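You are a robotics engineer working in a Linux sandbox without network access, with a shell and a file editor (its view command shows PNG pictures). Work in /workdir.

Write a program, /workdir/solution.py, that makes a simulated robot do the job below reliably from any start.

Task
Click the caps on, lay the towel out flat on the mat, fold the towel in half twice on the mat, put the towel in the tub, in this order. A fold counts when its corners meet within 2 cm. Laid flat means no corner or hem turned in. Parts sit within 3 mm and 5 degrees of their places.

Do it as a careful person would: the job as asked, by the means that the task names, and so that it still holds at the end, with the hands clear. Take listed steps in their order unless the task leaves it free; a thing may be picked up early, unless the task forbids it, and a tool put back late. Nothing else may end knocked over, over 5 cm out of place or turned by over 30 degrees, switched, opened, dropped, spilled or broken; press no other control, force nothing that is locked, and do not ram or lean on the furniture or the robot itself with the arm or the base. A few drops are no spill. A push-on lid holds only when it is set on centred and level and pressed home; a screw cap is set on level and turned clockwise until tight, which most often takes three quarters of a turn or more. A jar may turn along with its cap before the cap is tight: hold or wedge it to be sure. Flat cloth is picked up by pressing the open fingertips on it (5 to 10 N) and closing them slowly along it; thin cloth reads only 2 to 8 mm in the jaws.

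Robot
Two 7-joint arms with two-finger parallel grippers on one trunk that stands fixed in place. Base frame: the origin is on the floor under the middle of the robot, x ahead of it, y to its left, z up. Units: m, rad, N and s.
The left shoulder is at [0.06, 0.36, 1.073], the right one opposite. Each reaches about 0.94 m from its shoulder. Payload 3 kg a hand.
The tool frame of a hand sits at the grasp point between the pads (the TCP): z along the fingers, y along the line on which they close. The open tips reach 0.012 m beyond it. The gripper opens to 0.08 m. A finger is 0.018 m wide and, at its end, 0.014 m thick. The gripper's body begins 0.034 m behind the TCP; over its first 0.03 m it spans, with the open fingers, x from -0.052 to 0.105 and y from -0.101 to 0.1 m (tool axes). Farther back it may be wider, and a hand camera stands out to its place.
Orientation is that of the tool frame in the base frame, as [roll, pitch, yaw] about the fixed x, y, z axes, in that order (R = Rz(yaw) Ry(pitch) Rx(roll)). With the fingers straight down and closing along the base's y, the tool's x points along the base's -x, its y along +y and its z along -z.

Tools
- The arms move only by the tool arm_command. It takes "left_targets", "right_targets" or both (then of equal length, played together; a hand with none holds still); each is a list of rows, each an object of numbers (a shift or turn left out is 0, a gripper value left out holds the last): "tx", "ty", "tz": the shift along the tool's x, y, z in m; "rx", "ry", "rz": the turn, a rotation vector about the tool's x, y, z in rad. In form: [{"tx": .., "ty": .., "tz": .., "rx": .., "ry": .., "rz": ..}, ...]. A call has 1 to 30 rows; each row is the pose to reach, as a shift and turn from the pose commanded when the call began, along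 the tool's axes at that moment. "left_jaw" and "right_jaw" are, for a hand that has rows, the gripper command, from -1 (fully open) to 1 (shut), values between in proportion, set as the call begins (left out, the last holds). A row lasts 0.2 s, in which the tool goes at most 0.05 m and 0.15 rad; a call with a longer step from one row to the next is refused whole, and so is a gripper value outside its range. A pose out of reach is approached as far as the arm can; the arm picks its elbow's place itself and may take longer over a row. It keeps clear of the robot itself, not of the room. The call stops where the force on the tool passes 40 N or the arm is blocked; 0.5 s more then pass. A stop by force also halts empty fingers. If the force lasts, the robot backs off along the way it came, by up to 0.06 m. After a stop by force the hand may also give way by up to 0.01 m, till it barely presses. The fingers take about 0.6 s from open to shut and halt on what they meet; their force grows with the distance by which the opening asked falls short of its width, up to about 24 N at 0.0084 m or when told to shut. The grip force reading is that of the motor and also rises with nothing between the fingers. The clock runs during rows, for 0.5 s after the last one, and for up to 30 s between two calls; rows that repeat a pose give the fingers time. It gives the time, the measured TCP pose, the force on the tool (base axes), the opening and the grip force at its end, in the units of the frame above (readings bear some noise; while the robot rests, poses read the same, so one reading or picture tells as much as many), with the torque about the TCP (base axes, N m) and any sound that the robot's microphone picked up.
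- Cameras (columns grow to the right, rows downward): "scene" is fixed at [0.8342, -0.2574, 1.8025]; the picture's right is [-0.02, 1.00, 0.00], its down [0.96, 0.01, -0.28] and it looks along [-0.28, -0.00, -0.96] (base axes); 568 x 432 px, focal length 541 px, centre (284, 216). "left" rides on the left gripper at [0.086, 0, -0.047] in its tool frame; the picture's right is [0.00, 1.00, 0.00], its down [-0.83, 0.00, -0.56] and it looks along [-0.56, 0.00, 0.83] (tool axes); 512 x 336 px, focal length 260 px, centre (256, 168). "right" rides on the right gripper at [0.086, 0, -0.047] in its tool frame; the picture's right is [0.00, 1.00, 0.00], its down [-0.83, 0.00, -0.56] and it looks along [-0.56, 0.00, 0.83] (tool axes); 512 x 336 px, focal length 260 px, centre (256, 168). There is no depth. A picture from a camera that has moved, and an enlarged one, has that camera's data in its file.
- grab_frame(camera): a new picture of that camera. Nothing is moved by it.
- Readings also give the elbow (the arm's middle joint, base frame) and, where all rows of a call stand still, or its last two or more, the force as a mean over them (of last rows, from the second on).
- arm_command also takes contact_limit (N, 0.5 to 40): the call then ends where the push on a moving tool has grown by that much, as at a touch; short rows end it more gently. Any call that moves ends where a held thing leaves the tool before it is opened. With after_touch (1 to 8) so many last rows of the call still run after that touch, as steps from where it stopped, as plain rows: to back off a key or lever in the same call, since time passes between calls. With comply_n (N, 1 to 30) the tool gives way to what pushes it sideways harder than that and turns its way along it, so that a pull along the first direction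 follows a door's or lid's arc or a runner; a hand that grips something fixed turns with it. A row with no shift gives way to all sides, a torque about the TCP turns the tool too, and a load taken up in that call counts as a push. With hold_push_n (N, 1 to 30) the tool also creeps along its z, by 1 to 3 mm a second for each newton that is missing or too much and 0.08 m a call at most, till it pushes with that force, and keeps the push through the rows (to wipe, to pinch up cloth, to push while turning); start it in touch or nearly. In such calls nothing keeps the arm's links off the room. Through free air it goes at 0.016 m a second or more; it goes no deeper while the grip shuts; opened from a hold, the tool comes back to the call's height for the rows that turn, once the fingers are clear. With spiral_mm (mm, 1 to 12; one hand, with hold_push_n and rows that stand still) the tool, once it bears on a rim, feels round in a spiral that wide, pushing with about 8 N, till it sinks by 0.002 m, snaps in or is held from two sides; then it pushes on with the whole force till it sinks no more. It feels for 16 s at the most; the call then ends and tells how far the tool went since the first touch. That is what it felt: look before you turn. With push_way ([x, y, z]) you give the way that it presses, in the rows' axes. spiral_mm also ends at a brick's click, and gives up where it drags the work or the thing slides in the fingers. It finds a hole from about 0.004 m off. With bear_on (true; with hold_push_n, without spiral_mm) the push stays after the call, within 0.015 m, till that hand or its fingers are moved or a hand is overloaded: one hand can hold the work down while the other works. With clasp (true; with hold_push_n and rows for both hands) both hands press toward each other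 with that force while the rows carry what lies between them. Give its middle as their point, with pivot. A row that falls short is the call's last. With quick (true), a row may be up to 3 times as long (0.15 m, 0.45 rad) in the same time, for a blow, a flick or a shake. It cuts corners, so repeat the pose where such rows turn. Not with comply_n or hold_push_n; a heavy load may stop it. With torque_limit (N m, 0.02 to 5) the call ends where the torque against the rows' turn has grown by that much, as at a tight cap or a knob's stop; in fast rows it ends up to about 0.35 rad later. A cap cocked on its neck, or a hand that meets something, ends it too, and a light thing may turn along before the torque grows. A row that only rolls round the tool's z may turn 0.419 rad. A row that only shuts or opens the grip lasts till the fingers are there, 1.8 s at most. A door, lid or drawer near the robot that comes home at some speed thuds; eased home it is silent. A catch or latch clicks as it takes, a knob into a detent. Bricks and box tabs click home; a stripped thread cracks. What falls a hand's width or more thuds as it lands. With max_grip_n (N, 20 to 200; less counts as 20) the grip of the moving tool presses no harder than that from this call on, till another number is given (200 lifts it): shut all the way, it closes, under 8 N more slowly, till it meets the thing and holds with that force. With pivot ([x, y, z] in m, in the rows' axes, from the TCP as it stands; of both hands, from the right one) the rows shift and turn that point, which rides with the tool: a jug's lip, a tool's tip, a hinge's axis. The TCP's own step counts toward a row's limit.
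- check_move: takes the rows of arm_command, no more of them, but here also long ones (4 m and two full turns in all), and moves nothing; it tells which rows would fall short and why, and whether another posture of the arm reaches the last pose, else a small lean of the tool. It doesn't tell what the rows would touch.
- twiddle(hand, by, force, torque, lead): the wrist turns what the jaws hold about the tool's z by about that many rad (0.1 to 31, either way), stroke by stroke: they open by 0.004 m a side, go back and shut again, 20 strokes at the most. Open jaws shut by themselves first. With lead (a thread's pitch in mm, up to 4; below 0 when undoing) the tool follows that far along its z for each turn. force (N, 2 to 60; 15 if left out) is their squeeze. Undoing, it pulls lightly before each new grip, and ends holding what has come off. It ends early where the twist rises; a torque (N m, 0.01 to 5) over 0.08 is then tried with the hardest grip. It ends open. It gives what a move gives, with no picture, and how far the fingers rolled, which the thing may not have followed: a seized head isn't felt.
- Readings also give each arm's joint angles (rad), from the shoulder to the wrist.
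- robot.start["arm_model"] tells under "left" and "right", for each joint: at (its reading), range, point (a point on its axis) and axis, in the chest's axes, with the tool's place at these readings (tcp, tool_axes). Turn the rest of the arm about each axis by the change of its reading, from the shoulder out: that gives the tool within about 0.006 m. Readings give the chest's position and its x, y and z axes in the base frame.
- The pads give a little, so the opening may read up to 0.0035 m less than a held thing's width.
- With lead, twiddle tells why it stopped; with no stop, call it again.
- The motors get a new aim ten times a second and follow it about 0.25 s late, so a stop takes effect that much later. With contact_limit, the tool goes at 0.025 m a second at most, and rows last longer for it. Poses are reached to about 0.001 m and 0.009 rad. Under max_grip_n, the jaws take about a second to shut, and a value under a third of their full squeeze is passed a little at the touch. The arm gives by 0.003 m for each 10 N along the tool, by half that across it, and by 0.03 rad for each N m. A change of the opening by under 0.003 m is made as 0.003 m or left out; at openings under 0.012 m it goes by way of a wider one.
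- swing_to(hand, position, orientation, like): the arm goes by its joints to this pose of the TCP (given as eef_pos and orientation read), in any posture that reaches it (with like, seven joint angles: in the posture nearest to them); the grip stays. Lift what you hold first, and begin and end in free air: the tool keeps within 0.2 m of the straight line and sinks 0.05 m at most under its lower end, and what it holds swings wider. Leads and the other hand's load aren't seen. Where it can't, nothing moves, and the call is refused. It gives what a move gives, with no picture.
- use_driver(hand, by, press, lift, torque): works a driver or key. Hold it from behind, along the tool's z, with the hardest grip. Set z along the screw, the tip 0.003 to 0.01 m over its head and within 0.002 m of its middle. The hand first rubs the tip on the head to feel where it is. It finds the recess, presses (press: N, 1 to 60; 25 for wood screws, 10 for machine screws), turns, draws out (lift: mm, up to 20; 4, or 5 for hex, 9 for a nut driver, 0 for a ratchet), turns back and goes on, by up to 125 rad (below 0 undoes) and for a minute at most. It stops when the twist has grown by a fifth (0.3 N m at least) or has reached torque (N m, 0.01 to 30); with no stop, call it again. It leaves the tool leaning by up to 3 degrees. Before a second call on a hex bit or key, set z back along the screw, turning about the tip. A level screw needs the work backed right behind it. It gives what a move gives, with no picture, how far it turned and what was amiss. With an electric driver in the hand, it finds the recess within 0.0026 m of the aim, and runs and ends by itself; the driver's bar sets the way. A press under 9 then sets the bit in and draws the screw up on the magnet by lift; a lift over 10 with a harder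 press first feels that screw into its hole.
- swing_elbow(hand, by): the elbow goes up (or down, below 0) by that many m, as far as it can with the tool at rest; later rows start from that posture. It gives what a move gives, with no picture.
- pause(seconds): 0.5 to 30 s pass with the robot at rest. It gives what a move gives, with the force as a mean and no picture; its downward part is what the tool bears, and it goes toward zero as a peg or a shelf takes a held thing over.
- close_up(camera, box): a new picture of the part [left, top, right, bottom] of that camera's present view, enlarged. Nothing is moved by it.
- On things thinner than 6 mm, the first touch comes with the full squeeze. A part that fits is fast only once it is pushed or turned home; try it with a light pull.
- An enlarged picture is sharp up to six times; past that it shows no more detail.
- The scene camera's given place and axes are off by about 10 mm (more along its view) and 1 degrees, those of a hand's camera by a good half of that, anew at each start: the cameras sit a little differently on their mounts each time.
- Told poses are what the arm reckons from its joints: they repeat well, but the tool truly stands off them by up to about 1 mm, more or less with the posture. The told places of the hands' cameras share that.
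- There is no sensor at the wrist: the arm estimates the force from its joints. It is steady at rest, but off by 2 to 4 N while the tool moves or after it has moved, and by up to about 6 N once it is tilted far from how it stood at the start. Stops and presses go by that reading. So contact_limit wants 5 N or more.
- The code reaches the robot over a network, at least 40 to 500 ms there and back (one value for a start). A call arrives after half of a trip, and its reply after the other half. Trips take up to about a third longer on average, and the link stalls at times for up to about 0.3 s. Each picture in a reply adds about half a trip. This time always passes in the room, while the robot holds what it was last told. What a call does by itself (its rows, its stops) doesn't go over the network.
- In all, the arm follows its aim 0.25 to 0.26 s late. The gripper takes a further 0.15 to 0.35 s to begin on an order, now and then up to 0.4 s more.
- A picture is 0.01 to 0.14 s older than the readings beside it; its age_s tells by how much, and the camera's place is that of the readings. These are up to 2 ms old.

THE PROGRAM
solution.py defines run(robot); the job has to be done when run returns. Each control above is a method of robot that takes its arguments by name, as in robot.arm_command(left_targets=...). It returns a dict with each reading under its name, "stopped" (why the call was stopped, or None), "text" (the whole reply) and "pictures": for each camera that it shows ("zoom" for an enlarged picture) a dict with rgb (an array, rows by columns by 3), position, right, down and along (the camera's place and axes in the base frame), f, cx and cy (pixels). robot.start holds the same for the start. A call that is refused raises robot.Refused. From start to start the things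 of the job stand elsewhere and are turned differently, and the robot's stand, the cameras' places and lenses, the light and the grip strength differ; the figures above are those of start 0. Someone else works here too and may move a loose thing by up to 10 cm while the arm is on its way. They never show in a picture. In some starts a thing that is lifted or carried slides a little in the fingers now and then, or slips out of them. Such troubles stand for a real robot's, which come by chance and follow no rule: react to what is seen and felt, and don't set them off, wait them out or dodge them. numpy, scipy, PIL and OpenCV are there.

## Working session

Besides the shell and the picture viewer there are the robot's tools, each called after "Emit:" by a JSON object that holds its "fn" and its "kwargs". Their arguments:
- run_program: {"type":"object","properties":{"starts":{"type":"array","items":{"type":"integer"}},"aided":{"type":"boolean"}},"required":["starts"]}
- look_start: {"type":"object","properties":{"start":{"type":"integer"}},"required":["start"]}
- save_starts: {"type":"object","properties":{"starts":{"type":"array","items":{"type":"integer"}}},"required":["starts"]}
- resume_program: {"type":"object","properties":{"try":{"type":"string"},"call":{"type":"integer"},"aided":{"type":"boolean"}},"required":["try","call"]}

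Start 0 reads:
t: 0.0
left_eef_pos: [0.663, 0.0166, 1.0476]
left_orientation: [-3.141, 0.0, 3.141]
left_contact_force: [0.0, 0.0, 0.0]
left_torque: [0.0, 0.0, 0.0]
left_finger_gap: 0.0799
left_finger_force: 0.1
left_joint angles: [0.452, 0.476, 0.084, 1.464, -0.04, 1.203, 0.539]
left_elbow: [0.253, 0.2589, 1.3159]
right_eef_pos: [0.3969, -0.5232, 1.0928]
right_orientation: [3.141, 0.0, 3.141]
right_contact_force: [0.0, 0.0, 0.0]
right_torque: [0.0, 0.0, 0.0]
right_finger_gap: 0.0799
right_finger_force: 0.0
right_joint angles: [-0.419, -0.557, -0.03, 2.559, -0.017, 1.141, -0.436]
right_elbow: [-0.03, -0.3229, 1.385]
chest position: [0.0, -0.0001, 1.0729]
chest axes: [[1.0, 0.0, 0.0], [0.0, 1.0, 0.0], [0.0, 0.0, 1.0]]
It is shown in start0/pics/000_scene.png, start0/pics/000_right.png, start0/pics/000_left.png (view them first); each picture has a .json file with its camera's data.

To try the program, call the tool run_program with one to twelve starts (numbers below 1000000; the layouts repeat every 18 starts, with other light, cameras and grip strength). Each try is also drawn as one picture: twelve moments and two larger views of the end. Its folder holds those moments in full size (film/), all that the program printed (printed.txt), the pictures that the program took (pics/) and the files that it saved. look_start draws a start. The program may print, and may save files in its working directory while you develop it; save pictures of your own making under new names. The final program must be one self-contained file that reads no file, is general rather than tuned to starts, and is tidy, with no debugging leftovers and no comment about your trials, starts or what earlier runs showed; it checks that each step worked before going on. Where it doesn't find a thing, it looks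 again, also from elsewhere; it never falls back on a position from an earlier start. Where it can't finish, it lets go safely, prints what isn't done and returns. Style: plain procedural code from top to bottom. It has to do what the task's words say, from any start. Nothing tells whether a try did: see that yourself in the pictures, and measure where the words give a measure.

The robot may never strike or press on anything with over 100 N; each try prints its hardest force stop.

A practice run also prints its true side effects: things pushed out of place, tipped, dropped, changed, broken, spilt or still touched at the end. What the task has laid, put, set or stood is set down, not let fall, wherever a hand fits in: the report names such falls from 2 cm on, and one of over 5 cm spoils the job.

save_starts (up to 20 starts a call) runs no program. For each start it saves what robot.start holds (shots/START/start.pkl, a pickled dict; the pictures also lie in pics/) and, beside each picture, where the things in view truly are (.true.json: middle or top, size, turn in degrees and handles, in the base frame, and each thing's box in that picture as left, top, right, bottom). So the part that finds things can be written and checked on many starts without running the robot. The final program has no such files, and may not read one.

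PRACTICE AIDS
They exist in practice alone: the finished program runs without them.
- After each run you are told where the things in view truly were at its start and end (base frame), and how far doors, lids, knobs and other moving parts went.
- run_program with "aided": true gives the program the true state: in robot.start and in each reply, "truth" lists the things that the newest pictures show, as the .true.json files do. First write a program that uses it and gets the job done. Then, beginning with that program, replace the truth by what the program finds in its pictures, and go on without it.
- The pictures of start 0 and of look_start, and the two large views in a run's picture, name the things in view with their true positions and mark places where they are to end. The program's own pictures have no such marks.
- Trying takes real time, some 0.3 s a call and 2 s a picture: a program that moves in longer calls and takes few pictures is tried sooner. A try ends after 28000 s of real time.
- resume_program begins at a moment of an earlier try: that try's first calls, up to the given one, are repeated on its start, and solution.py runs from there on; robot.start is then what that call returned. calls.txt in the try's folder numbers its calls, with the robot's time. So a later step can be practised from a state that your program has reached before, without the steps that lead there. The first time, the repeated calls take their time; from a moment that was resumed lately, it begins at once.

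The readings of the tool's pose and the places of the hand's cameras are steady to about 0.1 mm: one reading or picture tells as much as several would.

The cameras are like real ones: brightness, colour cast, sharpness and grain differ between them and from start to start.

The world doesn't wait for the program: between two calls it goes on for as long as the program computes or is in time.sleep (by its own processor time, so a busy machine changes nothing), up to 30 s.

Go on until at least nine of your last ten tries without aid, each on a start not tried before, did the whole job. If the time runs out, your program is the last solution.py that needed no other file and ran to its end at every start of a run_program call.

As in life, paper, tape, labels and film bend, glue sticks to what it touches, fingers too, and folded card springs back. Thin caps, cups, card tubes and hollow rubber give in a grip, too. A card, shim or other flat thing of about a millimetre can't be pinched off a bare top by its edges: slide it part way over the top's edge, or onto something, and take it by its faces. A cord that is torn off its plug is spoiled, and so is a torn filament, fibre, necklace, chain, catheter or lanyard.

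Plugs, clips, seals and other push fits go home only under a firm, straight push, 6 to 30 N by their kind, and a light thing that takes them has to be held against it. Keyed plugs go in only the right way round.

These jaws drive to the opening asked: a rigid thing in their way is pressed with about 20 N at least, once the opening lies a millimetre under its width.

```bash
cd /workdir; ls -laR . | head -50; cat start0/pics/*.json; nproc; free -g; python3 -V; python3 -c "import numpy, scipy, cv2, PIL; print(numpy.__version__, scipy.__version__, cv2.__version__, PIL.__version__)"; pip list 2>/dev/null
```

```text
.:
total 16
drwxr-xr-x  4 agent agent 4096 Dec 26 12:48 .
drwxr-xr-x 22 root  root  4096 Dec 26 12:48 ..
drwxr-xr-x  2 agent agent 4096 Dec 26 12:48 pics
drwxr-xr-x  3 agent agent 4096 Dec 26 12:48 start0

./pics:
total 8
drwxr-xr-x 2 agent agent 4096 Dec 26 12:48 .
drwxr-xr-x 4 agent agent 4096 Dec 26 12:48 ..

./start0:
total 12
drwxr-xr-x 3 agent agent 4096 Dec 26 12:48 .
drwxr-xr-x 4 agent agent 4096 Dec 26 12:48 ..
drwxr-xr-x 2 agent agent 4096 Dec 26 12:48 pics

./start0/pics:
total 788
drwxr-xr-x 2 agent agent   4096 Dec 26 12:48 .
drwxr-xr-x 3 agent agent   4096 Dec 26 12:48 ..
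-rw-r--r-- 1 agent agent    195 Jan  1  1970 000_left.json
-rw-r--r-- 1 agent agent 221084 Jan  1  1970 000_left.png
-rw-r--r-- 1 agent agent    191 Jan  1  1970 000_right.json
-rw-r--r-- 1 agent agent 242444 Jan  1  1970 000_right.png
-rw-r--r-- 1 agent agent    199 Jan  1  1970 000_scene.json
-rw-r--r-- 1 agent agent 317214 Jan  1  1970 000_scene.png
{"position": [0.577, 0.0169, 1.0954], "right": [0.0014, 1.0, -0.0002], "down": [0.8269, -0.001, 0.5624], "along": [0.5624, -0.0009, -0.8269], "f": 259.8, "cx": 256.0, "cy": 168.0, "age_s": 0.073}{"position": [0.3114, -0.5228, 1.1409], "right": [0.0004, 1.0, 0.0003], "down": [0.827, -0.0005, 0.5623], "along": [0.5623, 0.0, -0.827], "f": 259.8, "cx": 256.0, "cy": 168.0, "age_s": 0.067}{"position": [0.8342, -0.2574, 1.8025], "right": [-0.0151, 0.9999, 0.0], "down": [0.9592, 0.0145, -0.2824], "along": [-0.2824, -0.0043, -0.9593], "f": 540.6, "cx": 284.0, "cy": 216.0, "age_s": 0.095}2
               total        used        free      shared  buff/cache   available
Mem:               3           0           3           0           0           3
Swap:              0           0           0
Python 3.13.15
2.3.5 1.16.1 4.12.0 12.3.0
```

View /workdir/start0/pics/000_scene.png

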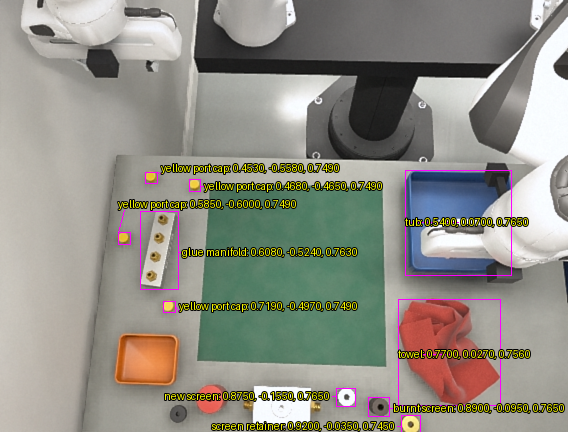

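View /workdir/start0/pics/000_right.png

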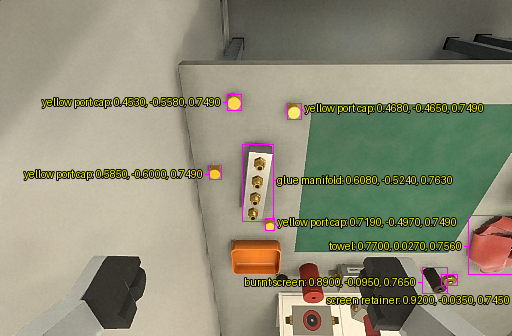

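View /workdir/start0/pics/000_left.png

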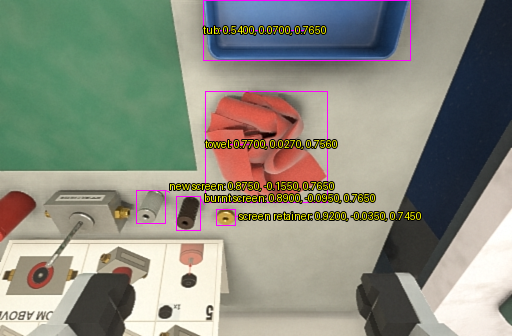

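Emit:
{"fn": "save_starts", "kwargs": {"starts": [0,1,2,3,4,5,6,7,8,9,10,11,12,13,14,15,16,17]}}

```text
shots/0: start.pkl, pics/000_scene.true.json, pics/000_right.true.json, pics/000_left.true.json
shots/1: start.pkl, pics/000_scene.true.json, pics/000_right.true.json, pics/000_left.true.json
shots/2: start.pkl, pics/000_scene.true.json, pics/000_right.true.json, pics/000_left.true.json
shots/3: start.pkl, pics/000_scene.true.json, pics/000_right.true.json, pics/000_left.true.json
shots/4: start.pkl, pics/000_scene.true.json, pics/000_right.true.json, pics/000_left.true.json
shots/5: start.pkl, pics/000_scene.true.json, pics/000_right.true.json, pics/000_left.true.json
shots/6: start.pkl, pics/000_scene.true.json, pics/000_right.true.json, pics/000_left.true.json
shots/7: start.pkl, pics/000_scene.true.json, pics/000_right.true.json, pics/000_left.true.json
shots/8: start.pkl, pics/000_scene.true.json, pics/000_right.true.json, pics/000_left.true.json
shots/9: start.pkl, pics/000_scene.true.json, pics/000_right.true.json, pics/000_left.true.json
shots/10: start.pkl, pics/000_scene.true.json, pics/000_right.true.json, pics/000_left.true.json
shots/11: start.pkl, pics/000_scene.true.json, pics/000_right.true.json, pics/000_left.true.json
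shots/12: start.pkl, pics/000_scene.true.json, pics/000_right.true.json, pics/000_left.true.json
shots/13: start.pkl, pics/000_scene.true.json, pics/000_right.true.json, pics/000_left.true.json
shots/14: start.pkl, pics/000_scene.true.json, pics/000_right.true.json, pics/000_left.true.json
shots/15: start.pkl, pics/000_scene.true.json, pics/000_right.true.json, pics/000_left.true.json
shots/16: start.pkl, pics/000_scene.true.json, pics/000_right.true.json, pics/000_left.true.json
shots/17: start.pkl, pics/000_scene.true.json, pics/000_right.true.json, pics/000_left.true.json
```

```bash
cd /workdir; ls shots/0 shots/0/pics; cat shots/0/pics/000_scene.true.json; echo; python3 -c "
import pickle
d=pickle.load(open('shots/0/start.pkl','rb'))
for k,v in d.items():
    if k=='pictures':
        for c,p in v.items(): print(c,{a:(b.shape if a=='rgb' else b) for a,b in p.items()})
    else: print(k,repr(v))
"
python3 -c "
from PIL import Image
for j in range(3):
    im=Image.new('RGB',(568*3,432*2))
    for i in range(6):
        im.paste(Image.open(f'shots/{j*6+i}/pics/000_scene.png'),(568*(i%3),432*(i//3)))
    im.save(f'pics/m{j}.png')
"
```

```text
shots/0:
pics
start.pkl

shots/0/pics:
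000_left.json
000_left.png
000_left.true.json
000_right.json
000_right.png
000_right.true.json
000_scene.json
000_scene.png
000_scene.true.json
{"time_s": 0.0, "things": [{"name": "glue manifold", "centre": [0.608, -0.524, 0.763], "size": [0.15, 0.04, 0.047], "yaw": 174.0, "tilt": 0, "foot_top_z": [0.74, 0.787], "box": [140, 211, 178, 289]}, {"name": "yellow port cap", "centre": [0.719, -0.497, 0.749], "size": [0.02, 0.02, 0.017], "yaw": -79.0, "tilt": 0, "foot_top_z": [0.74, 0.757], "box": [163, 301, 175, 312]}, {"name": "yellow port cap", "centre": [0.585, -0.6, 0.749], "size": [0.02, 0.02, 0.017], "yaw": -129.0, "tilt": 0, "foot_top_z": [0.74, 0.757], "box": [118, 232, 130, 244]}, {"name": "yellow port cap", "centre": [0.468, -0.465, 0.749], "size": [0.02, 0.02, 0.017], "yaw": 120.0, "tilt": 0, "foot_top_z": [0.74, 0.757], "box": [189, 179, 200, 191]}, {"name": "yellow port cap", "centre": [0.453, -0.558, 0.749], "size": [0.02, 0.02, 0.017], "yaw": -37.0, "tilt": 0, "foot_top_z": [0.74, 0.757], "box": [145, 172, 157, 183]}, {"name": "towel", "centre": [0.77, 0.027, 0.756], "corners": [[0.879, 0.023, 0.746], [0.832, 0.138, 0.741], [0.694, 0.058, 0.764], [0.745, -0.053, 0.744]], "top_z": 0.79, "own_corners": [[0.745, 0.028, 0.741], [0.714, -0.04, 0.756], [0.729, 0.003, 0.777], [0.832, 0.138, 0.741]], "lies_open": 0.28, "box": [398, 299, 500, 405]}, {"name": "mat", "top": [0.64, -0.255, 0.741], "size": [0.36, 0.36], "yaw": -90.0}, {"name": "tub", "centre": [0.54, 0.07, 0.765], "size": [0.2, 0.2, 0.05], "yaw": -90.0, "tilt": 0, "foot_top_z": [0.74, 0.79], "box": [405, 170, 511, 275]}, {"name": "burnt screen", "centre": [0.89, -0.095, 0.765], "size": [0.03, 0.03, 0.05], "yaw": -90.0, "tilt": 0, "foot_top_z": [0.74, 0.79], "box": [368, 397, 389, 416]}, {"name": "new screen",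 "centre": [0.875, -0.155, 0.765], "size": [0.03, 0.03, 0.05], "yaw": -90.0, "tilt": 0, "foot_top_z": [0.74, 0.79], "box": [336, 388, 355, 406]}, {"name": "screen retainer", "centre": [0.92, -0.035, 0.745], "size": [0.033, 0.033, 0.011], "yaw": -90.0, "tilt": 0, "foot_top_z": [0.74, 0.751], "box": [401, 415, 420, 432]}]}
stopped None
text 't: 0.0\nleft_eef_pos: [0.663, 0.0166, 1.0476]\nleft_orientation: [-3.141, 0.0, 3.141]\nleft_contact_force: [0.0, 0.0, 0.0]\nleft_torque: [0.0, 0.0, 0.0]\nleft_finger_gap: 0.0799\nleft_finger_force: 0.1\nleft_joint angles: [0.452, 0.476, 0.084, 1.464, -0.04, 1.203, 0.539]\nleft_elbow: [0.253, 0.2589, 1.3159]\nright_eef_pos: [0.3969, -0.5232, 1.0928]\nright_orientation: [3.141, 0.0, 3.141]\nright_contact_force: [0.0, 0.0, 0.0]\nright_torque: [0.0, 0.0, 0.0]\nright_finger_gap: 0.0799\nright_finger_force: 0.0\nright_joint angles: [-0.419, -0.557, -0.03, 2.559, -0.017, 1.141, -0.436]\nright_elbow: [-0.03, -0.3229, 1.385]\nchest position: [0.0, -0.0001, 1.0729]\nchest axes: [[1.0, 0.0, 0.0], [0.0, 1.0, 0.0], [0.0, 0.0, 1.0]]'
t 0.0
left_eef_pos [0.663, 0.0166, 1.0476]
left_orientation [-3.141, 0.0, 3.141]
left_contact_force [0.0, 0.0, 0.0]
left_torque [0.0, 0.0, 0.0]
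left_finger_gap 0.0799
left_finger_force 0.1
left_joint angles [0.452, 0.476, 0.084, 1.464, -0.04, 1.203, 0.539]
left_elbow [0.253, 0.2589, 1.3159]
right_eef_pos [0.3969, -0.5232, 1.0928]
right_orientation [3.141, 0.0, 3.141]
right_contact_force [0.0, 0.0, 0.0]
right_torque [0.0, 0.0, 0.0]
right_finger_gap 0.0799
right_finger_force 0.0
right_joint angles [-0.419, -0.557, -0.03, 2.559, -0.017, 1.141, -0.436]
right_elbow [-0.03, -0.3229, 1.385]
chest position [0.0, -0.0001, 1.0729]
chest axes [[1.0, 0.0, 0.0], [0.0, 1.0, 0.0], [0.0, 0.0, 1.0]]
scene {'position': array([ 0.8342, -0.2574,  1.8025]), 'right': array([-0.0151,  0.9999,  0.    ]), 'down': array([ 0.9592,  0.0145, -0.2824]), 'along': array([-0.2824, -0.0043, -0.9593]), 'f': 540.6, 'cx': 284.0, 'cy': 216.0, 'age_s': 0.095, 'rgb': (432, 568, 3)}
right {'position': array([ 0.3114, -0.5228,  1.1409]), 'right': array([4.e-04, 1.e+00, 3.e-04]), 'down': array([ 8.270e-01, -5.000e-04,  5.623e-01]), 'along': array([ 0.5623,  0.    , -0.827 ]), 'f': 259.8, 'cx': 256.0, 'cy': 168.0, 'age_s': 0.067, 'rgb': (336, 512, 3)}
left {'position': array([0.577 , 0.0169, 1.0954]), 'right': array([ 1.4e-03,  1.0e+00, -2.0e-04]), 'down': array([ 0.8269, -0.001 ,  0.5624]), 'along': array([ 0.5624, -0.0009, -0.8269]), 'f': 259.8, 'cx': 256.0, 'cy': 168.0, 'age_s': 0.073, 'rgb': (336, 512, 3)}
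arm_model {'left': {'at': [0.45134, 0.47647, 0.08325, 1.46503, -0.04049, 1.20166, 0.53931], 'range': [[-2.86234, 2.86234], [-1.72788, 1.72788], [-2.86234, 2.86234], [0.10472, 3.03687], [-2.86234, 2.86234], [-0.57596, 3.12414], [-3.64774, 2.07694]], 'point': [[0.06, 0.36, 0.0], [0.06, 0.36, 0.0], [0.1904, 0.2968, 0.2808], [0.2532, 0.2587, 0.2431], [0.5876, 0.0622, 0.1815], [0.5876, 0.0622, 0.1815], [0.6631, 0.0169, 0.0745]], 'axis': [[0.0, 0.0, -1.0], [0.4362, 0.8999, 0.0], [-0.4127, 0.2001, -0.8886], [0.5011, 0.8645, -0.0381], [-0.7999, 0.4796, 0.3607], [0.5141, 0.8577, -0.0003], [0.0001, 0.0003, 1.0]], 'slides': [False, False, False, False, False, False, False], 'tcp': [0.6631, 0.0169, -0.0255], 'tool_axes': [[-1.0, 0.0006, 0.0001], [0.0006, 1.0, -0.0003], [-0.0001, -0.0003, -1.0]]}, 'right': {'at': [-0.4187, -0.55711, -0.02897, 2.55778, -0.01676, 1.14075, -0.43686], 'range': [[-2.86234, 2.86234], [-1.72788, 1.72788], [-2.86234, 2.86234], [0.10472, 3.03687], [-2.86234, 2.86234], [-0.57596, 3.12414], [-3.64774, 2.07694]], 'point': [[0.06, -0.36, 0.0], [0.06, -0.36, 0.0], [-0.0926, -0.2921, 0.2682], [-0.0297, -0.3227, 0.3118], [0.3173, -0.486, 0.2267], [0.3173, -0.486, 0.2267], [0.397, -0.5231, 0.1197]], 'axis': [[0.0, 0.0, 1.0], [0.4065, 0.9136, 0.0], [-0.4831, 0.2149, 0.8488], [0.4288, 0.9033, 0.0153], [0.8238, -0.384, -0.4169], [0.4225, 0.9064, 0.0], [-0.0001, 0.0001, -1.0]], 'slides': [False, False, False, False, False, False, False], 'tcp': [0.397, -0.5231, 0.0197], 'tool_axes': [[-1.0, -0.0006, 0.0001], [-0.0006, 1.0, 0.0001], [-0.0001, 0.0001, -1.0]]}}
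```

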